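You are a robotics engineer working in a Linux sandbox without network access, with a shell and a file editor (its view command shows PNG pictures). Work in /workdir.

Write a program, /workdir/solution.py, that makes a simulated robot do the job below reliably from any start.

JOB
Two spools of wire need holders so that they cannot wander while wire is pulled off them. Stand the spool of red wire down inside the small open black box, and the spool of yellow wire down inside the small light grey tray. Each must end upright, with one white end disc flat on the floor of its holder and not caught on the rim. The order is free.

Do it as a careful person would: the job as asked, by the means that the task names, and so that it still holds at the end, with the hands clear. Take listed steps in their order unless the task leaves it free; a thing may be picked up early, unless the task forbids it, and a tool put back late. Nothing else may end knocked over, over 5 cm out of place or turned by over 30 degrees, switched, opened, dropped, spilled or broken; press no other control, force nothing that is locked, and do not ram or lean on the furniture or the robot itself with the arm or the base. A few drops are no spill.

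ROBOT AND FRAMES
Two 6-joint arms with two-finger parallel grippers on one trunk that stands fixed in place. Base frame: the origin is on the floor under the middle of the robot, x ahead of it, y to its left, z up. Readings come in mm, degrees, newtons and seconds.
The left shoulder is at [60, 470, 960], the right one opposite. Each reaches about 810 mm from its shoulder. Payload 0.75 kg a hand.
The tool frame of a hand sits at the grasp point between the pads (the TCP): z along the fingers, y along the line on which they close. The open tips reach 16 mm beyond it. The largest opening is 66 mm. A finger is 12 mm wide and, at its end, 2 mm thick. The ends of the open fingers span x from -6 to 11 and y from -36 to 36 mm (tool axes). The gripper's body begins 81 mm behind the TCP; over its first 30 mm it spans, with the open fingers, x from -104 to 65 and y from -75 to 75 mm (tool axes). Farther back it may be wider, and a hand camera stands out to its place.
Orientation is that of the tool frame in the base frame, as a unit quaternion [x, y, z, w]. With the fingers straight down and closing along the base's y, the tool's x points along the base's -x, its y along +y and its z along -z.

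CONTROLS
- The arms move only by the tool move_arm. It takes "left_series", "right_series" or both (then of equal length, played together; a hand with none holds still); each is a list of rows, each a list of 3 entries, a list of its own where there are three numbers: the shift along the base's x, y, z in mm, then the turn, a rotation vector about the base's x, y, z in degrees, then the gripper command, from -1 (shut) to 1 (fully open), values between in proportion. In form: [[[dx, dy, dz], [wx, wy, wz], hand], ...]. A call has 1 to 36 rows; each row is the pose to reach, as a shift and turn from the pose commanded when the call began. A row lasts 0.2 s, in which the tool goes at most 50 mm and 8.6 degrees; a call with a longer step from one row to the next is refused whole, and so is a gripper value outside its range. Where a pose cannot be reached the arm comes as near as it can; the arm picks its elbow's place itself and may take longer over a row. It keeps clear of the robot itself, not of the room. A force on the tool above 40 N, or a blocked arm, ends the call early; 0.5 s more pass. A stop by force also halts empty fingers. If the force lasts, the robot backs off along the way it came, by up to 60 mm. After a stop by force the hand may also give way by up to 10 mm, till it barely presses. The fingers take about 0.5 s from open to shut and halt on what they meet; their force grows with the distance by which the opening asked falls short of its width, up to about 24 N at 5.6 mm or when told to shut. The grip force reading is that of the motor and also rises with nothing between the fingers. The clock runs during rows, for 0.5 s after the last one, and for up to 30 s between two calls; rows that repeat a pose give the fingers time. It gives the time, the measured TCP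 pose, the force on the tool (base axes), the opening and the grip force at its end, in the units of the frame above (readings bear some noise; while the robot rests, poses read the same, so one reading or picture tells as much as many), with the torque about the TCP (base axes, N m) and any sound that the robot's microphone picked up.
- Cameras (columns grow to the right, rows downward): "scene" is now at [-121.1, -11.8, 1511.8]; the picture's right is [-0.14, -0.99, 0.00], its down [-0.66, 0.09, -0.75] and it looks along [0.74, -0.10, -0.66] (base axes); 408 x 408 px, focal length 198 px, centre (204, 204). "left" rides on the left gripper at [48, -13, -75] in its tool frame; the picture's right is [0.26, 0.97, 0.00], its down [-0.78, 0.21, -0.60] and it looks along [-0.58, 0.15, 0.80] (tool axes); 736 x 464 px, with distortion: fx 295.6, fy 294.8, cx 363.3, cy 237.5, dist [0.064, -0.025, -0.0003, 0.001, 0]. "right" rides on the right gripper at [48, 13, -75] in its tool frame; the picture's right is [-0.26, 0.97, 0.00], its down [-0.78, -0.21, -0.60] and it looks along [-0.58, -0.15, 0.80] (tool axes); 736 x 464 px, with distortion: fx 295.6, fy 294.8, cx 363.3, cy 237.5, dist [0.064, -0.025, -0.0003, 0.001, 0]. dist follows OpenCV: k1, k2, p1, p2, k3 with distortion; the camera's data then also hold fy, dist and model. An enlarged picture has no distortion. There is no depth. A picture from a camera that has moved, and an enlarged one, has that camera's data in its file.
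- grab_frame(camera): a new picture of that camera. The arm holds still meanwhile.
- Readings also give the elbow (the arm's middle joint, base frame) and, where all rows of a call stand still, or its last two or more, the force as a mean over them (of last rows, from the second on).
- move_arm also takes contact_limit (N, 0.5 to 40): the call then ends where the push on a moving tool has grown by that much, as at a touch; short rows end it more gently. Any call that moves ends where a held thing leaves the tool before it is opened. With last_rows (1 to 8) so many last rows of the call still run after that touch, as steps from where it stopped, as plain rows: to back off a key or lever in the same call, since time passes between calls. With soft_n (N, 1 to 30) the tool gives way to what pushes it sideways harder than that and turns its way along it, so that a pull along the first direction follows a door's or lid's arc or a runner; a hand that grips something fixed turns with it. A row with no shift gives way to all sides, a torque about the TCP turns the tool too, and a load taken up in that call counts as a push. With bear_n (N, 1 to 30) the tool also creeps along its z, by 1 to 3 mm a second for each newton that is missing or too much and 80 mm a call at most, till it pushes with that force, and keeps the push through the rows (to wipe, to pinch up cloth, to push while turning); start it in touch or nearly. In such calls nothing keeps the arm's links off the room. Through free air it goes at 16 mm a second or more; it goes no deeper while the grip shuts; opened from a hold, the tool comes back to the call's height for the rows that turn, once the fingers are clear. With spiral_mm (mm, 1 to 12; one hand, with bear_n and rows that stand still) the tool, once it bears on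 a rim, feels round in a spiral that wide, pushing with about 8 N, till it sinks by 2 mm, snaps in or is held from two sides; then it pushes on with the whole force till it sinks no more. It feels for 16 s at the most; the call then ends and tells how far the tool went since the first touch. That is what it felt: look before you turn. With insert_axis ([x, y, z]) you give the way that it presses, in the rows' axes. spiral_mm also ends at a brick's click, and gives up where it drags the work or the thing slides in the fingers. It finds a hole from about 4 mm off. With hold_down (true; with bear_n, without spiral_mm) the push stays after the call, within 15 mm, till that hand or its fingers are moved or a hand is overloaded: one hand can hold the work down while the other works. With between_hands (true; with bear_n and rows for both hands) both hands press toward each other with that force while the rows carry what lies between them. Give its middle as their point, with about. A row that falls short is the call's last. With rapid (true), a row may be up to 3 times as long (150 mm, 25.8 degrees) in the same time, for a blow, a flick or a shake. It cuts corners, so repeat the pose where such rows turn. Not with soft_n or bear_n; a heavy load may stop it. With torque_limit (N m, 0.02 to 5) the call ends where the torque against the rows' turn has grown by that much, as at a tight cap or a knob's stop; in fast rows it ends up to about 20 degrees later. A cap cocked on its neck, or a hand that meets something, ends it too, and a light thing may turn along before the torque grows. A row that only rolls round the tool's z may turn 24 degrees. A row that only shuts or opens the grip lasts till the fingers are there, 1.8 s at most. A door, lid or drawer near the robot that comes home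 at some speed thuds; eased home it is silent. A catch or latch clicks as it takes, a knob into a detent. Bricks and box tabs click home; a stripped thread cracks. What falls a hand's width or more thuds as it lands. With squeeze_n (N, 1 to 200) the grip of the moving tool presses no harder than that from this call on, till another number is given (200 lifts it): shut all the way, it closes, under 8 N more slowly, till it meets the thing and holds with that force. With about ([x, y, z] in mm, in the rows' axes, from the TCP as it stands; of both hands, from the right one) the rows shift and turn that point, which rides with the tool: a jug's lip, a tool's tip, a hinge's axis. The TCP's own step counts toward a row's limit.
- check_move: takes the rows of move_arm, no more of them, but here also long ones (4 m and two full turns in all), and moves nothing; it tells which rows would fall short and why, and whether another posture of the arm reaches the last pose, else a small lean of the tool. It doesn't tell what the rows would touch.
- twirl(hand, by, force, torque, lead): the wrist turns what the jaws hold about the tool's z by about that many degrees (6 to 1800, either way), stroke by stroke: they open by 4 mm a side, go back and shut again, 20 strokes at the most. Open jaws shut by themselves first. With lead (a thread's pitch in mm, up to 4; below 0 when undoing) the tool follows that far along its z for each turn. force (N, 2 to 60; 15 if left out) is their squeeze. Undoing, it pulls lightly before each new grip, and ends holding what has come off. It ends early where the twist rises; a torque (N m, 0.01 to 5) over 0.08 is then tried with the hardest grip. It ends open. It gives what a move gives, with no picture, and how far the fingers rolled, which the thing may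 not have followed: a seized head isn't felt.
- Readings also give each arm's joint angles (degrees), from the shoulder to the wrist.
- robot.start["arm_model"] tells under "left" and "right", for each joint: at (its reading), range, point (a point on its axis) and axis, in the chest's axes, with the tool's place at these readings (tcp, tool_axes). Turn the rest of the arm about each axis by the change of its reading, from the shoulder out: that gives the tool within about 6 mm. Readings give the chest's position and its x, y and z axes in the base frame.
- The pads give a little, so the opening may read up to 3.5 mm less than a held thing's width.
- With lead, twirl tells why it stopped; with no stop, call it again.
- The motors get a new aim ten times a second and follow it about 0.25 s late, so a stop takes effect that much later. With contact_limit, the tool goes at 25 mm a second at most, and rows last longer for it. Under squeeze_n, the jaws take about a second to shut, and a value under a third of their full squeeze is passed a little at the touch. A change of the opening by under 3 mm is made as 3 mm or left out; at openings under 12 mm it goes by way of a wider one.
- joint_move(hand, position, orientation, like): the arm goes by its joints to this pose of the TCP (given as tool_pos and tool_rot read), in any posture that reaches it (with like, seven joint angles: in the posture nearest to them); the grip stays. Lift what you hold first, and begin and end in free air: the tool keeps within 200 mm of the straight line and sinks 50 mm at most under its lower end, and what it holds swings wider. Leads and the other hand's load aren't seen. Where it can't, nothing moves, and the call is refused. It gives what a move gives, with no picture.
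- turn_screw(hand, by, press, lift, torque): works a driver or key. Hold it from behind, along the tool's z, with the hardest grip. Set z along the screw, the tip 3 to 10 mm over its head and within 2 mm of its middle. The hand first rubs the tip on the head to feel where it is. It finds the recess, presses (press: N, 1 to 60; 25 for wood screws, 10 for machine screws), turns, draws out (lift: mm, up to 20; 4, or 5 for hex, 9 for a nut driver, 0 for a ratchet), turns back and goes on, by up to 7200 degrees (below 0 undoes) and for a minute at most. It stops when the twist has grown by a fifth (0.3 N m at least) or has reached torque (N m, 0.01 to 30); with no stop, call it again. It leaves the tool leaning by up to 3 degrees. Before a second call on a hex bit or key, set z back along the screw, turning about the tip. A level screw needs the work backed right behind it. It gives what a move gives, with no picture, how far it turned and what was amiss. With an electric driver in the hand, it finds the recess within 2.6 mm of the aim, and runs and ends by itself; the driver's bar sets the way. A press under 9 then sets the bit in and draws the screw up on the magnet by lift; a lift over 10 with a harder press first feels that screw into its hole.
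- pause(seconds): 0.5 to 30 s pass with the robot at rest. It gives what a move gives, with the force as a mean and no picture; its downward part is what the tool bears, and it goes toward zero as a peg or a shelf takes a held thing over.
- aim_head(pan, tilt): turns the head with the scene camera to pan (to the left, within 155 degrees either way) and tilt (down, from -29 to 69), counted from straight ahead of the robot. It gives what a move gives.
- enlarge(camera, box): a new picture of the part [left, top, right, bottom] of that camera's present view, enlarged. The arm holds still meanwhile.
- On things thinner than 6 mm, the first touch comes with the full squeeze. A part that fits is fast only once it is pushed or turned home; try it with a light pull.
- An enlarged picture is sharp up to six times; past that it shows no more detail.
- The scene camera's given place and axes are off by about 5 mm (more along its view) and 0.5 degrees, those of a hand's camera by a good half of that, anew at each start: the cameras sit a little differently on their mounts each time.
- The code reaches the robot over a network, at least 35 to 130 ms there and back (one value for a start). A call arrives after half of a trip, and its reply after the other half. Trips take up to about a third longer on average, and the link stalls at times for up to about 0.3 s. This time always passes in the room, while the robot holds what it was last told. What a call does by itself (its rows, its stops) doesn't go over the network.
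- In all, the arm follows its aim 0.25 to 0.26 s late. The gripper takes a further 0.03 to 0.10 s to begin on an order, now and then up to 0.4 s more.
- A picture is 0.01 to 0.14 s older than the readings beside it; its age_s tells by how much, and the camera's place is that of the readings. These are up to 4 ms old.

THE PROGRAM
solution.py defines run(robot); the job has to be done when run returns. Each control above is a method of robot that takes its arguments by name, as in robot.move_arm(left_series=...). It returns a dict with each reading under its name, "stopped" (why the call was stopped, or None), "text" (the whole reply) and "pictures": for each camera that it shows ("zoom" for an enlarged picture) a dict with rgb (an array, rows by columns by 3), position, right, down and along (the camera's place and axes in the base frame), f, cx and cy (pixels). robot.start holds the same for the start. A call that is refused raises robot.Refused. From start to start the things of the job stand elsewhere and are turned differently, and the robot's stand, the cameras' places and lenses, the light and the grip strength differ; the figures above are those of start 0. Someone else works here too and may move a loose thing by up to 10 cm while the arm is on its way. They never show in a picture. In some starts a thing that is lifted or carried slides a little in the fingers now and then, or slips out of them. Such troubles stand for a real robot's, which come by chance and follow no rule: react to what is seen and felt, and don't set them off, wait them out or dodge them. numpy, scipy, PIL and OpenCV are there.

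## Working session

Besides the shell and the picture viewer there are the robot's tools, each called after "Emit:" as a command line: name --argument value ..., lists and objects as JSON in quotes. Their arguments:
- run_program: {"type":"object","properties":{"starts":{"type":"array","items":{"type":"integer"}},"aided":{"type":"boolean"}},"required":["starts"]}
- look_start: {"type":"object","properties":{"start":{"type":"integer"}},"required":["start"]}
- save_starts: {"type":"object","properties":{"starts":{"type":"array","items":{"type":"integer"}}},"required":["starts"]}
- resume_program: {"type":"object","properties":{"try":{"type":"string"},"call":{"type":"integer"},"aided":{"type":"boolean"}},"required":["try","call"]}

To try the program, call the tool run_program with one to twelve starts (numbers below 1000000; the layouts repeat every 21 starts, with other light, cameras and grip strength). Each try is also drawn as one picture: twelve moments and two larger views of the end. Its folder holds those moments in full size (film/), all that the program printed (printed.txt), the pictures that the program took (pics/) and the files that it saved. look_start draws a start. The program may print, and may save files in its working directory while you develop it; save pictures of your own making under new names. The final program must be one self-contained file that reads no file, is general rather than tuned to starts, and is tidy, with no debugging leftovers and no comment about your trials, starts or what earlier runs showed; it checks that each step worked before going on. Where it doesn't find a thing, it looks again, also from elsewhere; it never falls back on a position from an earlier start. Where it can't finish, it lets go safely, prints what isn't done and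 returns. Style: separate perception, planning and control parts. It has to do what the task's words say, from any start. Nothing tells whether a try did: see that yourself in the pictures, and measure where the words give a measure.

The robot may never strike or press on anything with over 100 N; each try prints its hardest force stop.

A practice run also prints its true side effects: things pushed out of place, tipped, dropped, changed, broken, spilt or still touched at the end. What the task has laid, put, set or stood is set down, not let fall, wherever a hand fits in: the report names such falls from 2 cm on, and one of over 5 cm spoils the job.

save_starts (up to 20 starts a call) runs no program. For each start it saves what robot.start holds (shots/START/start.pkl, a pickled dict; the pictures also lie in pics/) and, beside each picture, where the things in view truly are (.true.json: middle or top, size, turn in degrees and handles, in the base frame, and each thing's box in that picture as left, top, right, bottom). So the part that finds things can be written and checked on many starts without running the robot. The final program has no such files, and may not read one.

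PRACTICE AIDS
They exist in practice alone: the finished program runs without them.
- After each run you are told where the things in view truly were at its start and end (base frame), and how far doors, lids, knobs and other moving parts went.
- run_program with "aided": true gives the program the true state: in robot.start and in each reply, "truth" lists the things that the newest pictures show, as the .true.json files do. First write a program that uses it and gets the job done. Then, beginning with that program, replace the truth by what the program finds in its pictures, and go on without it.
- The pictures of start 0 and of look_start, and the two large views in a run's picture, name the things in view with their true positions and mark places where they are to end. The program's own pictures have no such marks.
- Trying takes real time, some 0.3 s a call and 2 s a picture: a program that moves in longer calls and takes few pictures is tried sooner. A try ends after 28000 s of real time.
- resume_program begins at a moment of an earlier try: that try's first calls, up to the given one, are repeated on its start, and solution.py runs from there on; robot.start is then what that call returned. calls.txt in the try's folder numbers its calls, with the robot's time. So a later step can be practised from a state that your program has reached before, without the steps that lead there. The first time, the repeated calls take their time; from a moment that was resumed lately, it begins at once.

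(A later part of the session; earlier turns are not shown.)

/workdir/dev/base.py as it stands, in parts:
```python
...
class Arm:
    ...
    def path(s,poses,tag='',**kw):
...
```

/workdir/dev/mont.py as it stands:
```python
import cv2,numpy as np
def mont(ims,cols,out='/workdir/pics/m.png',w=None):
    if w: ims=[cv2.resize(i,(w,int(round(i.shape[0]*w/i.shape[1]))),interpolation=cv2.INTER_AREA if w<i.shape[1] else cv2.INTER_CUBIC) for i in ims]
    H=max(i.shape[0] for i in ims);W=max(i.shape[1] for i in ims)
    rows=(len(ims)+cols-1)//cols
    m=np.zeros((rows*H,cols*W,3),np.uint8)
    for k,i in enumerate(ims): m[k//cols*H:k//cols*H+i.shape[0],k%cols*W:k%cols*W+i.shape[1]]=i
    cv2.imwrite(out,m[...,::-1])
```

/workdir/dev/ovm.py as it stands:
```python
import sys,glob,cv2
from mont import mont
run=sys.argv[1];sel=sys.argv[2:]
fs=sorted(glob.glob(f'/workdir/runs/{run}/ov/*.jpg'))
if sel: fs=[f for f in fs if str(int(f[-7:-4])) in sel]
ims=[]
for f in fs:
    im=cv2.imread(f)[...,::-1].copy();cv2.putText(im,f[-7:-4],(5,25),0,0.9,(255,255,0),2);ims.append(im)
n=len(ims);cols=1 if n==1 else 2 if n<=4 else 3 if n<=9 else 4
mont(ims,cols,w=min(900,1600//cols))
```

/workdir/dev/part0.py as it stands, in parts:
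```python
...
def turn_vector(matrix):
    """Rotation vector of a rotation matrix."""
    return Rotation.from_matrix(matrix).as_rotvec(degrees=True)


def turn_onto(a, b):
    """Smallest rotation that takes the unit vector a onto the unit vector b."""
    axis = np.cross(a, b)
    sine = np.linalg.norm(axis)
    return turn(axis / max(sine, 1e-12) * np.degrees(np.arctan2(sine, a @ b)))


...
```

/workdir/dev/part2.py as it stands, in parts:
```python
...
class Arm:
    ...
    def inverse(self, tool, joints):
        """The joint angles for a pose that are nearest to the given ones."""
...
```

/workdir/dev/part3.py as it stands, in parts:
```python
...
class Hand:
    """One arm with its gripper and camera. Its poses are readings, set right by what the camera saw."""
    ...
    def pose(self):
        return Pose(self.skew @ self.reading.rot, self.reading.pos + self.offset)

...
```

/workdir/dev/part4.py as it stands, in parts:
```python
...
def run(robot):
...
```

```bash
cd /workdir/runs; cat > /workdir/dev/lg.sh <<'E'
#!/bin/bash
# usage: lg.sh run from to
awk -v a=${2:-0} -v b=${3:-9999} '{n=substr($1,2)+0; if(n>=a && n<=b) print}' /workdir/runs/$1/log.txt | sed -e 's/ dq \[.*\] gap/ gap/' -e 's/ sd \[.*//' -e 's/  */ /g' | cut -c1-${4:-200}
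E
chmod +x /workdir/dev/lg.sh; echo S1; /workdir/dev/lg.sh 008_start1 5 32; echo S5;  /workdir/dev/lg.sh 008_start5 5 30
```

```text
S1
[5 10.3] scene {'red': array([344.1, 188.6, 798. ]), 'yellow': array([321.7, -35.3, 798. ])} {'red': (array([504.1, 225. , 790. ]), 26.93645893001831), 'yellow': (array([484.7, -78.2, 780. ]), 76.4141
[5 10.3] plan red left 0.0 -44.72 -38.89 0.6
[6 15.2] move left 16 to [340.9 189.7 847.9] err [-5.4 3.2 -7.1 0.2 0.9 -0.3] gap 66.1 
[7 15.2] search 0.14
[7 15.2] fit NONE
[10 18.1] move left 3 to [339.5 188.5 877. ] err [-1.7 -0.7 -3. 0.2 0.4 -0. ] gap 66.1 
[11 21.9] move left 15 to [ 248.5 383.2 1014. ] err [-1.5 3.2 4. -0. -0.7 0.3] gap 66.1 
[12 21.9] scene {'red': array([403.8, 160.3, 798. ]), 'yellow': array([321.7, -35.3, 798. ])} {'red': (array([504., 225., 790.]), 26.926277294830328), 'yellow': (array([484.7, -78.2, 780. ]), 76.45932
[12 21.9] plan red left 0.0 -42.01 -38.89 0.6
[13 27.4] move left 19 to [404.8 157.9 847.5] err [-1.3 -0.4 -7.5 0.1 0.7 0.1] gap 66.1 
[14 27.4] search 0.97
[14 27.4] fit Spool sup 1.00 n 132 d [ 5.8 -2.8 -1.7 2.5 -1.2 -0. ]
[15 28.9] move left 3 to [409.1 152.3 821.6] err [-1.7 -0.9 -0.7 -0.1 0.3 -0.1] gap 66.1 
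[16 28.9] fit Spool sup 0.99 n 129 d [ 0.2 -0.3 0.4 -0.1 -0. 0. ]
[16 28.9] pick miss 24.0 [-1. -1.8 22.9]
[17 30.5] move left 3 to [406.1 155.3 794.8] err [-4.9 2.3 -3.9 0.3 0.5 -0.2] gap 66.1 
[18 30.5] fit Spool sup 0.96 n 120 d [ 0. -0. 0. -0.1 -0.2 -0. ]
[18 30.5] pick miss 0.0 [-5.3 -1.5 -3.9]
[19 32.4] move left 5 to [409.5 152.8 796.3] err [-1.5 -0.2 -2.4 -0. 0.3 -0.1] gap 66.1 
[20 32.4] fit Spool sup 0.95 n 117 d [-0.2 -0.2 0. -0. 0. -0. ]
[20 32.4] pick miss 0.0 [-1. -0.8 -2.4]
[21 34.1] move left 4 to [410.3 152.9 797. ] err [-0.5 0.2 -1.7 -0.2 0.1 0.1] gap 66.1 
[22 34.1] fit Spool sup 0.97 n 120 d [ 0.1 -0. 0. 0. 0.1 -0. ]
[22 34.1] pick miss 0.0 [-0.6 -0.2 -1.7]
[23 35.7] gap 55.1
[24 37.6] move left 6 to [409.1 154.4 835.7] err [ -2.2 0.9 -11.3 0.6 1. 0. ] gap 55.1 
[25 37.6] held Spool sup 0.96 n 107 d [-0.3 0. -0.2 -0.1 0. 0. ]
[26 40.6] !! move_arm stopped in row 9 (left hand): the held thing left the tool; the commanded pose is now the measured one ['stopped in row 9 (left hand): the held thing left the tool; the commanded
[26 40.6] move left 10 to [499.4 219.1 848.5] err [-6.6 -4.2 1.3 -0.2 0.1 -0.5] gap 0.0 STOP
[30 43.8] move left 3 to [497.9 220.3 876.1] err [-1.3 0.7 -2.6 0. 0. 0. ] gap 66.1 
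[31 48.6] move left 20 to [ 249.5 382. 1014.3] err [-0.5 2. 5.6 -0.4 -1.1 0.1] gap 66.1 
[32 48.6] scene {'yellow': array([321.7, -35.3, 798. ])} {'red': (array([504.7, 225.1, 790. ]), 26.66319707404385), 'yellow': (array([484.7, -78.2, 780. ]), 76.42185994616719)}
[32 48.6] plan yellow right 5.0 58.94 32.68 3.6
S5
[5 9.3] scene {'red': array([342.2, 145.7, 798. ]), 'yellow': array([ 299.2, -156. , 798. ])} {'red': (array([517.8, 129.6, 790. ]), 167.4920075886421), 'yellow': (array([ 480.4, -148.4, 780. ]), 4.40
[5 9.3] plan red left 0.0 -48.96 -76.63 3.35
[6 14.4] move left 17 to [335.8 146.1 846.4] err [-8.4 2.6 -8.6 0.6 1.4 -0.3] gap 66.0 
[7 14.4] search 0.97
[7 14.4] fit Spool sup 0.98 n 130 d [ 9.3 10.9 -0.8 0.6 1.6 -0. ]
[8 15.9] move left 3 to [351.1 152.2 822.3] err [-3.9 -1.7 -1.3 -0.4 0.2 0. ] gap 66.0 
[9 15.9] fit Spool sup 0.97 n 130 d [-0.4 1.2 0.3 -0.2 -0.1 0. ]
[9 15.9] pick miss 24.0 [ 0. -4.5 22.4]
[10 17.7] move left 4 to [353.8 154. 822.2] err [-0.7 -1.2 -1.7 -0.5 0. -0.1] gap 66.0 
[11 17.7] fit Spool sup 0.99 n 132 d [-0.2 0.3 -0. -0. 0. -0. ]
[11 17.7] pick miss 24.0 [ 0.8 -1.4 22.3]
[12 19.2] move left 3 to [349.5 159.2 796.7] err [-4.8 3.7 -3.2 0.3 0.5 0. ] gap 66.0 
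[13 19.2] fit Spool sup 0.93 n 122 d [-0.4 -0.4 -0.1 0.1 -0.2 -0. ]
[13 19.2] pick miss 0.0 [-6.1 -0.6 -3.1]
[14 20.7] move left 3 to [350.7 156.2 816.1] err [-3.3 1.2 -7.7 0.4 0.9 0. ] gap 66.0 
[15 20.7] fit Spool sup 0.99 n 135 d [-0.1 -0. -0.1 -0. 0.2 0. ]
[15 20.7] pick miss 24.0 [-3. -1.7 16.4]
[16 22.7] move left 5 to [353.1 155.4 822.5] err [-0.8 0.3 -1.2 0.2 0.3 0. ] gap 66.0 
[17 22.7] fit Spool sup 0.99 n 132 d [ 0.1 0.4 0.1 0. -0. -0. ]
[17 22.7] pick miss 24.0 [-0.6 -0.7 22.8]
[18 24.4] move left 3 to [353.6 155.9 797.5] err [-0.4 0.5 -2.3 0.3 0.4 0. ] gap 66.0 
[19 24.4] fit Spool sup 0.96 n 123 d [-0.1 0. -0.5 -0. 0. -0. ]
[19 24.4] pick miss 0.0 [-0.6 0. -1.7]
[20 25.9] gap 55.2
[21 28.2] !! move_arm stopped in row 7 (left hand): the held thing left the tool; the commanded pose is now the measured one ['stopped in row 7 (left hand): the held thing left the tool; the commanded
[21 28.2] move left 7 to [355.7 155.1 845. ] err [ 1.5 -1.2 -2.5 -0. -0.1 0. ] gap 0.0 STOP
[25 31.6] move left 4 to [354.3 156.3 876. ] err [-1.1 1.4 -3.2 0.3 0.5 -0.1] gap 66.0 
[26 35.6] move left 16 to [ 252.2 385. 1015.4] err [ 2.2 5. 6.2 -0.2 -1.6 0.6] gap 66.0 
[27 35.6] scene {'red': array([341. , 144.1, 798. ]), 'yellow': array([ 299.1, -156. , 798. ])} {'red': (array([517.8, 129.6, 790. ]), 167.4585733434643), 'yellow': (array([ 480.5, -148.5, 780. ]), 4.
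[27 35.6] plan red left 0.0 -49.23 -76.63 3.37
[28 40.6] move left 17 to [337.8 142.8 846.8] err [-5.1 1. -7.4 0.9 1. -0.1] gap 66.0 
[29 40.6] search 0.97
[29 40.6] fit Spool sup 0.99 n 132 d [10.5 10.9 0.4 0.1 0. -0. ]
[30 42.1] move left 3 to [349.7 153.2 820.6] err [-3.8 0.6 -3.1 0.2 0.4 -0.6] gap 66.0 
```

```bash
cd /workdir/runs; for r in 008_start9 008_start10 008_start4; do echo $r; grep -E "!!|scene|plan|gap [0-9.]+$|held|place" $r/log.txt | grep -v "  move" | sed -e 's/ sd \[.*//' -e 's/  */ /g' | cut -c1-150 | awk '!/held/ || !/d \[ ?-?0\.[0-4]? -?0\.[0-4]? -?0\.[0-4]? -?0\.[0-4]? -?0\.[0-4]? /' ; done
```

```text
008_start9
[5 9.6] scene {'red': array([353.6, 156.3, 798. ]), 'yellow': array([417.1, -68.6, 798. ])} {'red': (array([459. , 96.2, 790. ]), 6.078265519093935), 
[5 9.6] plan red left 0.0 -46.88 -58.12 0.9
[26 30.8] gap 54.9
[27 33.5] !! move_arm stopped in row 7 (left hand): the held thing left the tool; the commanded pose is now the measured one ['stopped in row 7 (left 
[33 41.2] scene {'red': array([343.8, 150.8, 798. ]), 'yellow': array([417.2, -68.6, 798. ])} {'red': (array([459.1, 96.2, 790. ]), 6.1105747204354275
[33 41.2] plan red left 0.0 -48.34 -58.12 0.9
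[40 50.8] gap 54.4
[42 53.0] held Spool sup 0.96 n 107 d [ 0.6 0.2 0.5 0.2 0.1 -0. ]
[44 56.7] place [ 4.5 -0.3 16.9] 6.6 2.25 [1.6 0.1 1.4] 54.4
[46 58.7] place [-3.3 1.5 6.3] 3.87 1.15 [1.6 0.1 1.4] 54.4
[48 60.5] place [-0.8 0.5 3.7] 2.19 2.15 [1.5 0.2 1.4] 54.4
[50 62.4] place [-1.7 -0.8 -3.9] 1.18 1.77 [1.5 0.2 1.5] 54.4
[52 65.0] held Spool sup 0.96 n 108 d [ 0.1 -0.2 0.1 1.1 0.6 -0. ]
[52 65.0] place [ -3. 0.8 -19.9] 3.16 1.79 [1.3 0.2 1.4] 54.4
[54 67.0] held Spool sup 0.97 n 111 d [ 0.3 -0.2 0.6 2. 2.6 0. ]
[54 67.0] place [ -2.4 0.4 -20.6] 5.08 2.15 [1. 0.4 0.7] 54.4
[56 68.9] place [ -0.7 -2.6 -20.5] 1.83 0.02 [1. 0.4 0.8] 54.4
[58 70.8] held Spool sup 0.95 n 111 d [ 0.2 -0.4 0. 1.8 0.9 -0. ]
[58 70.8] place [ -0.6 -2.6 -20.8] 0.94 0.03 [0.6 0.3 0.8] 54.4
[60 72.8] held Spool sup 0.95 n 112 d [ 0.1 -0.1 0. 0.6 0.4 -0. ]
[60 72.8] place [ -0.4 -2.3 -20.6] 1.08 0.25 [0.4 0.3 0.7] 54.4
[62 74.8] place [ 0.1 -2.3 -20.5] 1.31 0.28 [0.4 0.3 0.7] 54.4
[64 76.8] place [ 0.3 -2.1 -20.5] 1.32 0.45 [0.4 0.3 0.7] 54.4
[66 78.7] place [ 0.4 -2.1 -21. ] 1.42 0.5 [0.4 0.3 0.7] 54.4
[68 80.7] place [ 0.5 -2.1 -21.3] 1.4 0.47 [0.4 0.3 0.7] 54.4
[70 82.6] place [ 0.5 -2. -21.7] 1.36 0.64 [0.4 0.3 0.7] 54.4
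[72 84.5] place [ 0.5 -1.8 -22.3] 1.36 0.82 [0.4 0.3 0.7] 54.4
[74 86.7] place [ 0.5 -1.7 -22.7] 1.12 0.92 [0.4 0.3 0.7] 54.4
[76 88.6] place [ 0.6 -1.8 -23.1] 1.02 0.81 [0.4 0.3 0.7] 54.4
[78 90.6] place [ 0.1 -1.3 -23.7] 0.98 1.34 [0.4 0.3 0.7] 54.4
[80 92.3] place [ -0.3 -1.1 -24.2] 1.06 1.53 [0.4 0.4 0.7] 54.4
[82 94.1] place [ -0.3 -1.1 -24.5] 1.19 1.54 [0.4 0.3 0.7] 54.4
[84 95.9] place [ -0.6 -0.4 -24.9] 0.69 2.2 [0.4 0.3 0.6] 54.4
[86 97.6] place [ -0.8 -0. -25.3] 0.57 2.56 [0.5 0.3 0.5] 54.4
[88 99.4] place [ -0.6 -0.2 -25.7] 0.82 2.37 [0.5 0.3 0.6] 54.4
[90 101.1] place [ -1.2 0.6 -25.9] 0.42 1.99 [0.5 0.3 0.5] 54.4
[96 112.4] scene {'red': array([463.7, 92.7, 798. ]), 'yellow': array([417.1, -68.6, 798. ])} {'red': (array([462.7, 92.9, 790. ]), 5.322286284981335)
[96 112.4] plan yellow right 0.0 48.33 34.41 0.0
[103 127.0] scene {'red': array([463.7, 92.7, 798. ]), 'yellow': array([509.2, -68.9, 798. ])} {'red': (array([462.7, 92.9, 790. ]), 5.335314085652681
[103 127.0] plan yellow right 10.0 41.76 34.41 6.18
[114 142.2] gap 54.5
[116 144.3] held Spool sup 0.98 n 116 d [-0.8 1.3 0.8 0.1 0.2 -0. ]
[118 147.4] place [10. -1.4 36. ] 0.6 3.67 [ 3.6 -0. 1.7] 54.5
[120 150.2] place [-0.5 0.8 7.3] 0.72 4.28 [ 3.5 -0.1 1.8] 54.5
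[122 152.4] place [-1.9 1.4 -8.4] 0.63 3.65 [ 3.5 -0.1 2. ] 54.5
[124 154.4] place [ -0.7 0.7 -17.2] 0.33 4.45 [ 3.5 -0.1 1.9] 54.5
[130 165.0] scene {'red': array([463.7, 92.7, 798. ]), 'yellow': array([ 493.6, -175.3, 798. ])} {'red': (array([462.7, 92.9, 790. ]), 5.3390429803855
008_start10
[5 9.2] scene {'red': array([288.9, 59.4, 798. ]), 'yellow': array([ 372.1, -109.6, 798. ])} {'red': (array([495.6, 123.9, 790. ]), 62.142532558320525
[5 9.2] plan red left 0.0 -60.89 -28.49 0.81
[12 21.9] scene {'red': array([328.4, 19.5, 798. ]), 'yellow': array([ 372.1, -109.6, 798. ])} {'red': (array([495.6, 123.9, 790. ]), 62.2041497016921
[12 21.9] plan red left 0.0 -59.24 -28.49 0.83
[23 35.8] gap 54.9
[26 40.4] !! move_arm stopped in row 8 (left hand): the held thing left the tool; the commanded pose is now the measured one ['stopped in row 8 (left 
[32 48.7] scene {'yellow': array([ 372.1, -109.6, 798. ]), 'red': array([349.7, 31.8, 798. ])} {'red': (array([495.6, 123.9, 790. ]), 62.1587222150528
[32 48.7] plan red left 0.0 -56.56 -28.49 0.82
[39 59.2] gap 54.9
[41 61.4] held Spool sup 0.95 n 106 d [-1.2 -1.1 0.9 -0.1 0. -0. ]
[43 65.5] held Spool sup 0.95 n 106 d [-0.1 0. -1.1 0. 0.1 -0. ]
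[43 65.5] place [11.5 -3.6 19.3] 1.9 -1.05 [2. 0.1 2. ] 54.3
[45 67.8] place [2. 1.1 5.9] 0.95 1.52 [2.1 0.1 2. ] 54.3
[47 70.0] place [ 1.4 -0.8 -8.1] 0.95 1.84 [2. 0.1 2. ] 54.3
[49 72.3] place [ -0.9 -1.3 -26.7] 0.76 1.31 [2. 0.1 2. ] 54.3
[55 83.2] scene {'red': array([499.9, 123. , 798. ]), 'yellow': array([ 372.1, -109.6, 798. ])} {'red': (array([496.8, 123.5, 790. ]), 61.774257959543
[55 83.2] plan yellow right 15.0 49.13 47.72 9.0
[64 94.4] gap 54.6
[65 96.7] !! move_arm stopped in row 6 (right hand): the held thing left the tool; the commanded pose is now the measured one ['stopped in row 6 (righ
[71 103.9] scene {'red': array([500., 123., 798.]), 'yellow': array([ 368.3, -112.3, 798. ])} {'red': (array([496.8, 123.5, 790. ]), 61.62653856628973
[71 103.9] plan yellow right 15.0 49.26 47.72 9.0
[82 116.6] gap 54.6
[83 118.8] !! move_arm stopped in row 7 (right hand): the held thing left the tool; the commanded pose is now the measured one ['stopped in row 7 (rig
[89 126.0] scene {'red': array([500. , 123.1, 798. ]), 'yellow': array([ 366.6, -113.7, 798. ])} {'red': (array([496.8, 123.5, 790. ]), 61.73908267766
[89 126.0] plan yellow right 15.0 49.3 47.72 9.0
[100 138.7] gap 54.3
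[102 140.7] held Spool sup 0.96 n 117 d [-0.6 0.3 0.1 -0.1 0.2 -0. ]
[104 144.8] place [ 2.2 -6.8 22. ] 0.66 -1.7 [ 1. -0.1 1.3] 54.3
[106 146.9] place [ 0.4 -0.4 4.9] 1.44 4.67 [ 1. -0.1 1.4] 54.3
[108 148.8] place [-0.7 -0.3 -7.1] 1.37 4.79 [ 1. -0.1 1.4] 54.3
[110 150.7] place [ -1.1 0.4 -17.2] 1.03 4.72 [ 1. -0.1 1.3] 54.3
[116 161.4] scene {'red': array([500., 123., 798.]), 'yellow': array([472. , -21.2, 798. ])} {'red': (array([496.8, 123.5, 790. ]), 61.81705829350648)
008_start4
[5 9.1] scene {'red': array([357.5, 165.4, 798. ]), 'yellow': array([ 312. , -171.9, 798. ])} {'red': (array([362.5, 46.6, 790. ]), 22.644966243855226
[5 9.1] plan red left 0.0 -45.68 -44.45 0.88
[24 29.6] gap 54.5
[26 31.6] held Spool sup 0.95 n 106 d [-0.7 -0.4 0.1 -0. -0.2 -0. ]
[28 34.8] place [-5. 3.3 16.3] 3.71 -0.7 [4.3 0. 0.8] 54.5
[30 36.9] place [-0.6 0. 2.9] 0.88 2.59 [4.2 0.1 0.9] 54.5
[32 39.0] place [-0.9 0.4 -7.7] 0.67 2.23 [4.2 0. 0.8] 54.5
[34 41.4] held Spool sup 0.98 n 110 d [ 0.2 -0.1 -0. 0.5 0.6 -0. ]
[34 41.4] place [ -2.2 -0.5 -24.1] 0.79 2.14 [4.1 0.1 0.9] 54.5
[36 43.3] held Spool sup 0.97 n 112 d [ 0.3 0. 0.4 0.3 1.9 -0. ]
[36 43.3] place [ -1.9 -2.1 -24.8] 1.85 0.52 [3.8 0.3 0.4] 54.5
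[38 45.1] held Spool sup 0.94 n 107 d [ 0.3 -0.1 0.2 0.4 1.2 0. ]
[38 45.1] place [ -1.9 -2.7 -24.4] 1.73 -0.09 [3.6 0.5 0.3] 54.5
[40 46.9] place [ -1.9 -2.5 -24.3] 1.23 0.08 [3.6 0.4 0.2] 54.5
[42 48.8] place [ -1.8 -2.3 -24.3] 0.95 0.27 [3.6 0.4 0. ] 54.5
[44 50.6] held Spool sup 0.95 n 110 d [ 0.1 -0.1 0.1 0.5 0.5 -0. ]
[44 50.6] place [ -1.8 -2.1 -24.3] 1.03 0.48 [ 3.5 0.4 -0.1] 54.5
[46 52.5] held Spool sup 0.94 n 108 d [ 0.1 -0.1 0.1 0.3 0.5 -0. ]
[46 52.5] place [ -1.7 -2. -24.1] 1.47 0.65 [ 3.3 0.4 -0.1] 54.5
[48 54.3] held Spool sup 0.97 n 113 d [ 0.2 -0.1 0.1 0.7 1. 0. ]
[48 54.3] place [ -1.6 -1.4 -23.8] 2.84 1.18 [ 3.1 0.5 -0.2] 54.5
[50 56.1] place [ -1.3 -0.4 -23.6] 1.19 2.19 [ 3.1 0.5 -0.3] 54.5
[52 58.0] held Spool sup 0.97 n 115 d [ 0.2 -0.2 0. 0.9 0.8 -0. ]
[52 58.0] place [ -1. -2.6 -24.2] 1.16 -0.03 [ 2.8 0.4 -0.2] 54.5
[54 59.8] place [ -0.5 -2.5 -24.5] 2.08 0.05 [ 2.8 0.4 -0.3] 54.5
[56 61.7] place [ -0.3 -2.6 -24.7] 1.7 0.03 [ 2.8 0.4 -0.3] 54.5
[58 63.5] place [ -0.2 -2.6 -25.2] 1.6 0.0 [ 2.8 0.4 -0.3] 54.5
[60 65.4] place [ -0.2 -2.6 -25.3] 0.86 -0.01 [ 2.8 0.4 -0.3] 54.5
[62 67.2] place [ -0.2 -2.7 -25.3] 0.77 -0.06 [ 2.8 0.4 -0.3] 54.5
[64 69.0] place [ -0.1 -2.7 -25.4] 0.84 -0.08 [ 2.8 0.4 -0.3] 54.5
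[66 70.9] place [ -0.1 -2.7 -25.5] 0.94 -0.06 [ 2.8 0.4 -0.3] 54.5
[68 72.7] place [ -0. -2.5 -25.6] 1.03 0.08 [ 2.8 0.4 -0.3] 54.5
[70 74.5] place [ 0. -2.7 -25.6] 1.01 -0.08 [ 2.8 0.4 -0.3] 54.5
[72 76.4] place [ 0.2 -2.7 -25.7] 0.9 -0.07 [ 2.7 0.4 -0.3] 54.5
[74 78.2] place [ 0.3 -2.7 -25.8] 1.01 -0.1 [ 2.7 0.4 -0.3] 54.5
[80 88.7] scene {'yellow': array([ 312., -172., 798.]), 'red': array([377. , 30.5, 798. ])} {'red': (array([374.1, 32.1, 790. ]), 19.429355779408368),
[80 88.7] plan yellow right 0.0 49.76 45.49 0.0
[95 105.6] gap 55.4
[97 107.8] held Spool sup 0.93 n 107 d [ 0.2 -0.5 -1.6 -0.1 0.3 0. ]
[99 112.1] held Spool sup 0.93 n 106 d [ 0. 0. -0.5 -0. -0.3 0. ]
[99 112.1] place [-1.9 3.9 20.3] 2.61 1.24 [ 1.4 -0.1 2.5] 55.1
[101 114.4] place [-0.9 -2.1 2.9] 1.5 3.0 [ 1.4 -0.1 2.5] 54.8
[103 116.5] place [ 0.1 1.7 -7.1] 0.41 3.44 [ 1.4 -0.1 2.5] 54.8
[105 118.5] held Spool sup 0.94 n 107 d [ 0.1 0.2 -0.1 -0.7 0.3 -0. ]
[105 118.5] place [ 0.8 0.5 -16.4] 1.0 4.65 [ 1.2 -0. 2.6] 54.8
[111 129.6] scene {'red': array([377. , 30.5, 798. ]), 'yellow': array([445.6, -80.9, 798. ])} {'red': (array([374.1, 32.1, 790. ]), 19.41922316603597
```

```bash
cd /workdir/dev; ./lg.sh 008_start9 43 62 | grep -v held; echo; ./lg.sh 008_start4 27 42| grep -v held; python3 ovm.py 008_start9 44 48 50 52 54 56 62 76 90
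```

```text
[43 56.7] move left 14 to [458.7 95.3 842.9] err [-1.1 0.4 -5.7 0.6 0.3 0.5] gap 54.4 
[44 56.7] search 0.86
[44 56.7] fit Holder sup 0.97 n 72 d [-4.1 0.8 -2.9 0.3 -6.2 0.5]
[44 56.7] place [ 4.5 -0.3 16.9] 6.6 2.25 [1.6 0.1 1.4] 54.4
[45 58.7] move left 5 to [450.7 95.4 830.1] err [-0.6 1.2 -2.9 0.1 0.4 0.4] gap 54.4 
[46 58.7] fit Holder sup 0.99 n 78 d [ 2.1 0.2 -2.4 -0. -0. 0.1]
[46 58.7] place [-3.3 1.5 6.3] 3.87 1.15 [1.6 0.1 1.4] 54.4
[47 60.5] move left 4 to [452.2 95.1 827.6] err [-0.4 0.3 -0.6 0.2 0.2 -0.1] gap 54.4 
[48 60.5] fit Holder sup 1.00 n 70 d [ 0.2 0. -0. -0.2 -0.1 -0. ]
[48 60.5] place [-0.8 0.5 3.7] 2.19 2.15 [1.5 0.2 1.4] 54.4
[49 62.4] move left 5 to [451.6 94.4 820. ] err [-0.7 -0.9 2.8 -0.2 0.1 -0.2] gap 54.4 
[50 62.4] fit Holder sup 0.99 n 68 d [ 0.7 -0. -0.2 -0.3 -0. 0. ]
[50 62.4] place [-1.7 -0.8 -3.9] 1.18 1.77 [1.5 0.2 1.5] 54.4
[51 65.0] move left 8 to [452.1 95.1 802.4] err [-0.5 -0.7 7.4 -0.3 -0.1 0.1] gap 54.4 
[52 65.0] fit Holder sup 0.87 n 66 d [ 1.9 0.1 -1.5 -1.4 -0.1 0.1]
[52 65.0] place [ -3. 0.8 -19.9] 3.16 1.79 [1.3 0.2 1.4] 54.4
[53 67.0] move left 5 to [454. 93.6 800.5] err [-0.8 -2.3 6.8 -0.3 -0.2 -0.7] gap 54.4 
[54 67.0] fit Holder sup 0.80 n 59 d [ 0.3 -1.1 -0.6 -0.9 -0.3 0.1]
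[54 67.0] place [ -2.4 0.4 -20.6] 5.08 2.15 [1. 0.4 0.7] 54.4
[55 68.9] move left 5 to [455.1 93.2 801.2] err [ 0. -1.8 8.4 -0.8 -0.3 -0. ] gap 54.4 
[56 68.9] fit Holder sup 0.86 n 57 d [ 0.4 -0.3 0.4 2.1 0. -0.4]
[56 68.9] place [ -0.7 -2.6 -20.5] 1.83 0.02 [1. 0.4 0.8] 54.4
[57 70.8] move left 5 to [455.5 92.4 800.9] err [ 0.6 -2.7 8.1 -0.8 -0.4 -0.1] gap 54.4 
[58 70.8] fit Holder sup 0.94 n 60 d [ 0.8 -0.1 0.1 0.8 0.1 0.1]
[58 70.8] place [ -0.6 -2.6 -20.8] 0.94 0.03 [0.6 0.3 0.8] 54.4
[59 72.8] move left 5 to [456.1 91.2 801. ] err [ 0.6 -3.7 8.2 -0.9 -0.3 -0.3] gap 54.4 
[60 72.8] fit Holder sup 0.92 n 57 d [ 0.8 -2. -0. 1.1 0.5 -0.1]
[60 72.8] place [ -0.4 -2.3 -20.6] 1.08 0.25 [0.4 0.3 0.7] 54.4
[61 74.8] move left 5 to [456.8 90.9 801. ] err [ 0.7 -2.1 8.4 -1. -0.4 -0.3] gap 54.4 
[62 74.8] fit Holder sup 0.95 n 56 d [ 0.6 -0.4 -0. 0.2 0.4 -0.1]
[62 74.8] place [ 0.1 -2.3 -20.5] 1.31 0.28 [0.4 0.3 0.7] 54.4

[27 34.8] move left 11 to [363.5 45.4 845.4] err [-2.1 1.8 -4.7 0.2 0.3 0.3] gap 54.5 
[28 34.8] search 0.78
[28 34.8] fit Holder sup 1.00 n 81 d [ 4.3 0.7 -0.6 1. -3.2 -3.5]
[28 34.8] place [-5. 3.3 16.3] 3.71 -0.7 [4.3 0. 0.8] 54.5
[29 36.9] move left 5 to [367.4 43.4 832.6] err [ 0.2 0.2 -3. 0.1 -0.1 0. ] gap 54.5 
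[30 36.9] fit Holder sup 1.00 n 68 d [ 0.8 0.2 0.4 0.2 -0.2 0. ]
[30 36.9] place [-0.6 0. 2.9] 0.88 2.59 [4.2 0.1 0.9] 54.5
[31 39.0] move left 5 to [367. 43.4 821.9] err [-0.5 -0.1 -0.9 -0.3 0.1 -0.1] gap 54.5 
[32 39.0] fit Holder sup 1.00 n 65 d [ 0.3 -0.2 -0.1 -0.1 -0.3 0. ]
[32 39.0] place [-0.9 0.4 -7.7] 0.67 2.23 [4.2 0. 0.8] 54.5
[33 41.4] move left 7 to [366.5 42.2 805.3] err [-1. -1.3 4.6 -0.2 -0.3 -0.1] gap 54.5 
[34 41.4] fit Holder sup 1.00 n 74 d [ 0.6 0.2 -0.3 0.2 -0. -0.2]
[34 41.4] place [ -2.2 -0.5 -24.1] 0.79 2.14 [4.1 0.1 0.9] 54.5
[35 43.3] move left 4 to [368.2 40.9 804. ] err [ 0. -2.6 3.6 -0.5 -0.4 -0.1] gap 54.5 
[36 43.3] fit Holder sup 1.00 n 72 d [ 0.5 -0.2 -0.2 0.2 -0. -0. ]
[36 43.3] place [ -1.9 -2.1 -24.8] 1.85 0.52 [3.8 0.3 0.4] 54.5
[37 45.1] move left 4 to [368.8 39.4 804.1] err [ 0.2 -3.7 4.2 -0.5 -0.4 -0.1] gap 54.5 
[38 45.1] fit Holder sup 1.00 n 70 d [ 0.8 -0.7 -0.2 0.1 -0.1 -0.2]
[38 45.1] place [ -1.9 -2.7 -24.4] 1.73 -0.09 [3.6 0.5 0.3] 54.5
[39 46.9] move left 4 to [368.8 38.6 804.1] err [-0.3 -3.6 4.5 -0.6 0.1 -0.1] gap 54.5 
[40 46.9] fit Holder sup 1.00 n 70 d [ 0.4 -0.9 -0.1 -0.1 0. -0.2]
[40 46.9] place [ -1.9 -2.5 -24.3] 1.23 0.08 [3.6 0.4 0.2] 54.5
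[41 48.8] move left 4 to [369.3 37.9 804.3] err [-0.1 -3.6 4.8 -0.7 -0.1 -0.3] gap 54.5 
[42 48.8] fit Holder sup 1.00 n 70 d [ 0.7 -0.9 0.2 -0.2 -0. -0.2]
[42 48.8] place [ -1.8 -2.3 -24.3] 0.95 0.27 [3.6 0.4 0. ] 54.5
```

View /workdir/pics/m.png

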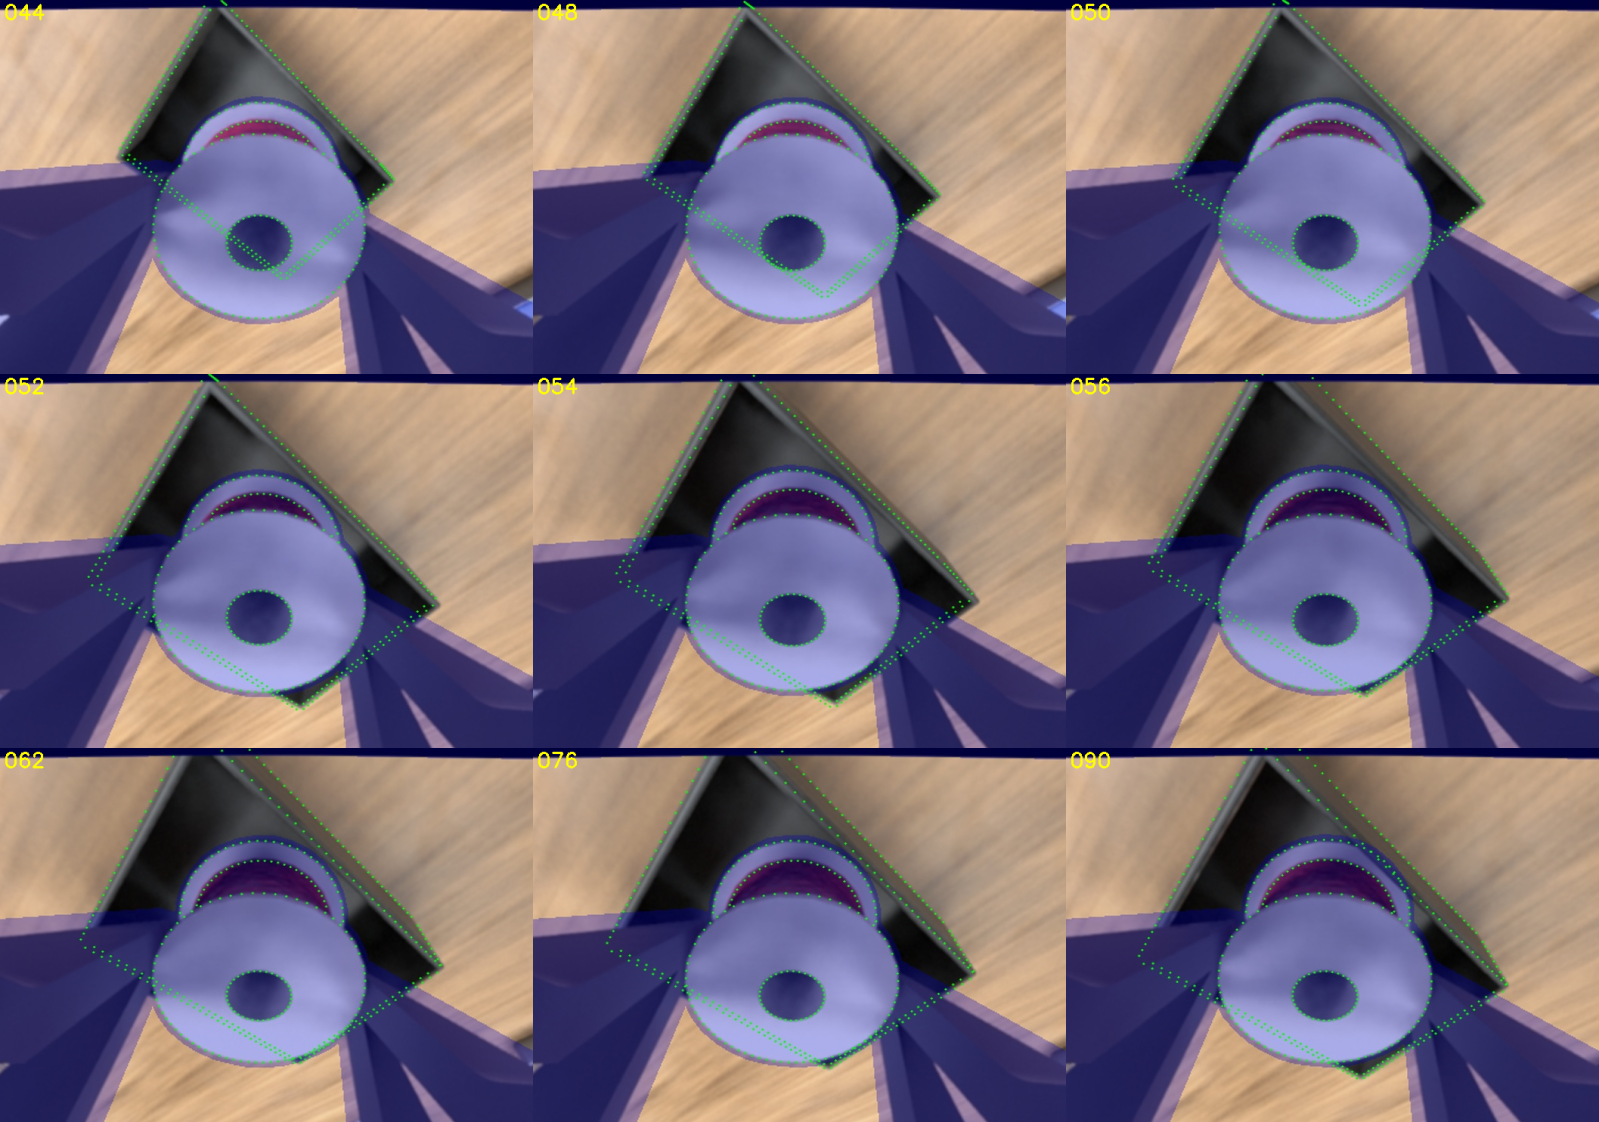

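```bash
cd /workdir/dev; cat ../runs/008_start9/pics/000_left.json | head -50 | tr -d '\n ' ; echo; ls ../runs/008_start9/pics | head -12; head -8 ../runs/008_start9/calls.txt | cut -c1-200; python3 - <<'E'
import pickle
r=pickle.load(open('/workdir/runs/008_start9/recs.pkl','rb'))
for n,kw,o in r[:8]: print(n,list(o.keys())[:30])
print(r[6][2].get('truth'))
print(r[26][2]['text'])
E
df -h /workdir | tail -1; du -sh /workdir/runs
```

```text
{"position":[289.9,92.3,1087.6],"right":[-0.2541,0.9671,0.0117],"down":[0.7794,0.1975,0.5945],"along":[0.5727,0.1602,-0.804],"f":295.6,"cx":363.3,"cy":237.5,"fy":294.8,"dist":[0.064,-0.025,-0.0003,0.001,0],"model":"radial","age_s":0.024}
000_left.json
000_left.png
000_right.json
000_right.png
000_scene.json
000_scene.png
002_scene.json
002_scene.png
006_zoom.json
006_zoom.png
009_left.json
009_left.png
1 1.3 s aim_head
2 1.3 s grab_frame
3 5.8 s move_arm
4 9.6 s move_arm
5 9.7 s enlarge
6 14.7 s move_arm
7 14.7 s grab_frame
8 16.2 s move_arm
aim_head ['stopped', 'text', 't', 'left_tool_pos', 'left_tool_rot', 'left_wrist_force', 'left_ft_torque', 'left_finger_gap', 'left_finger_force', 'left_joint angles', 'left_elbow', 'right_tool_pos', 'right_tool_rot', 'right_wrist_force', 'right_ft_torque', 'right_finger_gap', 'right_finger_force', 'right_joint angles', 'right_elbow', 'chest position', 'chest axes', 'head pan, tilt', 'truth']
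grab_frame ['stopped', 'text', 'taken', 'truth']
move_arm ['stopped', 'text', 't', 'left_tool_pos', 'left_tool_rot', 'left_wrist_force', 'left_ft_torque', 'left_finger_gap', 'left_finger_force', 'left_joint angles', 'left_elbow', 'right_tool_pos', 'right_tool_rot', 'right_wrist_force', 'right_ft_torque', 'right_finger_gap', 'right_finger_force', 'right_joint angles', 'right_elbow', "left joints allow a turn about the tool's z of", 'chest position', 'chest axes', 'head pan, tilt', 'truth']
move_arm ['stopped', 'text', 't', 'left_tool_pos', 'left_tool_rot', 'left_wrist_force', 'left_ft_torque', 'left_finger_gap', 'left_finger_force', 'left_joint angles', 'left_elbow', 'right_tool_pos', 'right_tool_rot', 'right_wrist_force', 'right_ft_torque', 'right_finger_gap', 'right_finger_force', 'right_joint angles', 'right_elbow', "right joints allow a turn about the tool's z of", 'chest position', 'chest axes', 'head pan, tilt', 'truth']
enlarge ['stopped', 'text', '2.81 times; it has an f, cx and cy of its own', 'truth']
move_arm ['stopped', 'text', 't', 'left_tool_pos', 'left_tool_rot', 'left_wrist_force', 'left_ft_torque', 'left_finger_gap', 'left_finger_force', 'left_joint angles', 'left_elbow', 'right_tool_pos', 'right_tool_rot', 'right_wrist_force', 'right_ft_torque', 'right_finger_gap', 'right_finger_force', 'right_joint angles', 'right_elbow', "left joints allow a turn about the tool's z of", 'chest position', 'chest axes', 'head pan, tilt', 'truth']
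grab_frame ['stopped', 'text', 'taken', 'truth']
move_arm ['stopped', 'text', 't', 'left_tool_pos', 'left_tool_rot', 'left_wrist_force', 'left_ft_torque', 'left_finger_gap', 'left_finger_force', 'left_joint angles', 'left_elbow', 'right_tool_pos', 'right_tool_rot', 'right_wrist_force', 'right_ft_torque', 'right_finger_gap', 'right_finger_force', 'right_joint angles', 'right_elbow', "left joints allow a turn about the tool's z of", 'chest position', 'chest axes', 'head pan, tilt', 'truth']
[{'name': 'red wire spool', 'centre': [348.0, 153.0, 779.0], 'size': [56.0, 56.0, 38.0], 'yaw': -53.0, 'tilt': 0, 'foot_top_z': [760.0, 798.0]}, {'name': 'antistatic box', 'top': [454.0, 93.0, 762.0], 'size': [82.0, 57.0], 'yaw': -174.0}, {'name': 'yellow wire spool', 'centre': [412.0, -73.0, 779.0], 'size': [56.0, 56.0, 38.0], 'yaw': -57.0, 'tilt': 0, 'foot_top_z': [760.0, 798.0]}, {'name': 'offcut tray', 'top': [487.0, -179.0, 762.0], 'size': [82.0, 62.0], 'yaw': 74.0}, {'name': 'antistatic box', 'centre': [454.0, 93.0, 775.0], 'size': [90.0, 65.0, 30.0], 'yaw': -174.0, 'tilt': 0, 'foot_top_z': [760.0, 790.0]}, {'name': 'index card', 'centre': [575.0, 285.0, 760.0], 'size': [127.0, 76.0, 0.0], 'yaw': -90.0, 'tilt': 0, 'foot_top_z': [760.0, 760.0]}, {'name': 'cable offcut', 'centre': [503.0, 430.0, 762.0], 'size': [37.0, 10.0, 5.0], 'yaw': -90.0, 'tilt': 0, 'foot_top_z': [760.0, 764.0]}, {'name': 'ink pad', 'centre': [690.0, 185.0, 768.0], 'size': [110.0, 144.0, 16.0], 'yaw': -90.0, 'tilt': 0, 'foot_top_z': [760.0, 776.0]}, {'name': 'green wire spool', 'centre': [665.0, 20.0, 779.0], 'size': [56.0, 56.0, 38.0], 'yaw': -90.0, 'tilt': 0, 'foot_top_z': [760.0, 798.0]}, {'name': 'offcut tray', 'centre': [487.0, -179.0, 770.0], 'size': [90.0, 70.0, 20.0], 'yaw': 74.0, 'tilt': 0, 'foot_top_z':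 [760.0, 780.0]}, {'name': 'rubber stamp', 'centre': [690.0, 300.0, 799.0], 'size': [62.0, 32.0, 78.0], 'yaw': -90.0, 'tilt': 0, 'foot_top_z': [760.0, 838.0], 'handles': [[690.0, 300.0, 821.0]]}, {'name': 'antistatic brush', 'centre': [620.0, -115.0, 773.0], 'size': [90.0, 26.0, 27.0], 'yaw': -15.0, 'tilt': 0, 'foot_top_z': [760.0, 787.0]}]
t: 33.5
left_tool_pos: [353.5, 155.5, 850.2]
left_tool_rot: [0.399, 0.917, 0.011, -0.006]
left_wrist_force: [4.7, -4.9, 2.1]
left_ft_torque: [0.31, 0.29, 0.03]
left_finger_gap: 0.0
left_finger_force: 18.9
left_joint angles: [47.4, 24.6, 0.0, 97.1, -1.0, 59.4, 0.9]
left_elbow: [181.0, 338.0, 1207.9]
right_tool_pos: [247.0, -382.3, 1015.9]
right_tool_rot: [0.0, 1.0, 0.005, 0.0]
right_wrist_force: [-0.3, 0.6, -0.2]
right_ft_torque: [-0.1, -0.08, 0.01]
right_finger_gap: 66.1
right_finger_force: 0.2
right_joint angles: [24.6, -28.8, 0.0, 125.7, 0.6, 82.9, 24.4]
right_elbow: [-24.0, -508.0, 1251.9]
left joints allow a turn about the tool's z of: [170.0, -170.0]
chest position: [-0.1, -0.1, 960.1]
chest axes: [[1.0, 0.0, 0.0], [0.0, 1.0, 0.0], [0.0, 0.0, 1.0]]
head pan, tilt: [0.1, 52.1]
stopped in row 7 (left hand): the held thing left the tool; the commanded pose is now the measured one
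/dev/vda        252G  2.0G   80G   3% /
565M	/workdir/runs
```

```bash
cd /workdir/dev; mkdir -p v1; cp part*.py v1/; cat > replay.py <<'E'
import pickle,glob,json,cv2,numpy as np,re,os
def load(run):
    d=f'/workdir/runs/{run}';recs=pickle.load(open(d+'/recs.pkl','rb'))
    fs=[f for f in sorted(glob.glob(d+'/pics/*.png')) if not os.path.basename(f).startswith('000')]
    def pic(f):
        p=json.load(open(f[:-4]+'.json'));p['rgb']=cv2.imread(f)[...,::-1].copy();return p
    k=0
    for n,kw,o in recs:
        o['pictures']={}
        if n in('grab_frame','enlarge'):
            cam='zoom' if n=='enlarge' else kw['camera'];assert fs[k].endswith(cam+'.png'),(fs[k],cam)
            o['pictures'][cam]=pic(fs[k]);k+=1
    if os.path.exists(d+'/start.pkl'): start=pickle.load(open(d+'/start.pkl','rb'))
    else: start=pickle.load(open(f"/workdir/shots/{run.split('start')[1]}/start.pkl",'rb'))
    return start,recs
class Fake:
    class Refused(Exception): pass
    def __init__(s,run): s.start,s.recs=load(run);s.n=0
    def __getattr__(s,name):
        def call(**kw):
            n,_,o=s.recs[s.n];assert n==name,(s.n,n,name);s.n+=1;return o
        return call
E
cat > an2.py <<'E'
import sys;sys.path.insert(0,'/workdir/dev/v1')
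import part4 as M,numpy as np,pickle
from replay import Fake
np.set_printoptions(suppress=True,linewidth=200,precision=1)
data=[]
for s in [0,1,2,4,5,6,7,8,9,10]:
    r=Fake(f'008_start{s}');hs={}
    oi=M.Hand.__init__
    def init(self,robot,side): oi(self,robot,side);hs[side]=self
    M.Hand.__init__=init
    cur={}
    def note(*a):
        if a[0]=='plan': cur['h']=hs[a[2]];cur['plan']=a;cur['seq']=[]
        if a[0]=='gap':
            h=cur['h'];cur['skew']=h.skew.copy();cur['off']=h.offset.copy();cur['z']=h.reading.pos[2];cur['first']=True
        if a[0]=='fit' and isinstance(a[2],M.Holder) and a[3]:
            h=cur['h'];cur['seq'].append(dict(n=r.n,reading=h.reading,skew=h.skew.copy(),off=h.offset.copy(),mount=h.mount,gap=h.gap,fit=a[3],prior=a[4],held=cur['held']))
            if cur['first']:
                cur['first']=False;cur['f']=(M.turn_vector(M.turn_onto(a[3].pose.axis,M.UP))[:2],a[3].spread,a[4].pos[2]-a[3].pose.pos[2])
        if a[0]=='held': cur['held']=cur['h'].pose.inverse()@a[3].pose
        if a[0]=='final' and isinstance(a[2],M.Holder):
            h=cur['h'];fix=M.turn_onto(a[3].pose.axis,M.UP)
            tot=M.turn_vector(fix@h.skew@cur['skew'].T)[:2]
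            p=h.pose.pos+fix@(a[3].pose.pos-h.pose.pos)
            dz=h.offset[2]+a[4].pos[2]-p[2]-cur['off'][2]
            print(s,cur['plan'][1:4],'skew@pick',M.turn_vector(cur['skew'])[:2],'off %.1f'%cur['off'][2],'| change',tot,'dz %.1f'%dz,'| first',cur['f'][0],'%.1f'%cur['f'][2],'sd',cur['f'][1][2:5])
        if a[0]=='scene' and cur.get('seq'): data.append((s,dict(plan=cur['plan'],seq=cur['seq'],skew=cur['skew'],off=cur['off'])));cur['seq']=[]
    M.note=note
    M.run(r);M.Hand.__init__=oi
pickle.dump(data,open('/workdir/dev/seq008.pkl','wb'))
E
python3 an2.py 2>&1 | grep skew
```

```text
0 ('red', 'left', np.float64(15.0)) skew@pick [-5.5  1.7] off 1.6 | change [-2.3  2.4] dz 2.3 | first [-1.9  0.1] 1.7 sd [0.2 0.4 0.8]
0 ('yellow', 'right', np.float64(30.0)) skew@pick [-0.8 -0.4] off -2.3 | change [0.4 1.2] dz 1.1 | first [0.2 0.2] 0.7 sd [1.  1.9 2.7]
1 ('yellow', 'right', np.float64(5.0)) skew@pick [0.1 0.1] off 0.8 | change [-0.2 -0.1] dz 0.5 | first [-0.2 -0.1] 0.2 sd [0.2 0.6 0.4]
2 ('red', 'left', np.float64(0.0)) skew@pick [ 0.8 -0.4] off -0.4 | change [-0.  -0.7] dz 0.2 | first [ 0.7 -1.2] 0.9 sd [0.4 0.9 0.4]
2 ('yellow', 'right', np.float64(5.0)) skew@pick [-1.2  3.1] off -1.9 | change [2.7 0.9] dz 1.6 | first [-0.4 -1.8] 0.4 sd [1.7 2.9 3.7]
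4 ('yellow', 'right', np.float64(0.0)) skew@pick [-1.8 -2. ] off -1.1 | change [-1.2 -0.3] dz -0.2 | first [-2.1 -0.2] 0.5 sd [0.4 1.4 0.6]
5 ('red', 'left', np.float64(0.0)) skew@pick [-0.6 -1.5] off 0.3 | change [0.4 0.9] dz 0.9 | first [ 1.9 -1. ] 0.5 sd [0.4 0.9 0.4]
5 ('yellow', 'right', np.float64(0.0)) skew@pick [-0.8  0.9] off 1.1 | change [0.5 0.2] dz 0.1 | first [0.9 2.2] -1.3 sd [0.9 2.2 0.7]
6 ('red', 'left', np.float64(0.0)) skew@pick [1.5 0.2] off -0.5 | change [ 0.2 -0.5] dz 1.0 | first [-0.5  0.3] 0.8 sd [0.7 1.7 0.7]
6 ('yellow', 'right', np.float64(0.0)) skew@pick [-0.9  0.6] off 1.1 | change [-0.1  0. ] dz -0.4 | first [ 0.  -0.2] -0.5 sd [3.5 4.4 2.8]
7 ('red', 'left', np.float64(0.0)) skew@pick [-0.3  0.3] off 0.4 | change [-0.4 -0.3] dz 1.5 | first [-0.6 -0.4] 1.5 sd [0.5 0.6 0.8]
7 ('yellow', 'right', np.float64(0.0)) skew@pick [2.  1.8] off 0.5 | change [1.  0.6] dz 0.5 | first [0.1 0.9] -0.4 sd [1.1 2.7 3. ]
8 ('red', 'left', np.float64(0.0)) skew@pick [-2.1  1. ] off 1.7 | change [-0.7 -0.7] dz -0.5 | first [-1.1 -0.6] -0.2 sd [0.4 0.5 0.7]
8 ('yellow', 'right', np.float64(15.0)) skew@pick [2.3 4.1] off 1.8 | change [1.1 0.4] dz 0.2 | first [-2.7  5.7] 1.7 sd [0.3 0.8 1. ]
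9 ('yellow', 'right', np.float64(10.0)) skew@pick [ 0.2 -0.1] off 0.4 | change [-0.  -0.2] dz 0.4 | first [-0.5 -0.1] 0.6 sd [0.2 1.  0.9]
10 ('red', 'left', np.float64(0.0)) skew@pick [-0.6  4.7] off 1.5 | change [-2.5 -0.7] dz 0.7 | first [-1.2 -1.5] 0.6 sd [0.2 1.7 1.1]
10 ('yellow', 'right', np.float64(15.0)) skew@pick [0.7 0.9] off 1.2 | change [0.  0.2] dz 1.0 | first [-0.2 -0. ] 0.8 sd [0.2 0.6 0.3]
```

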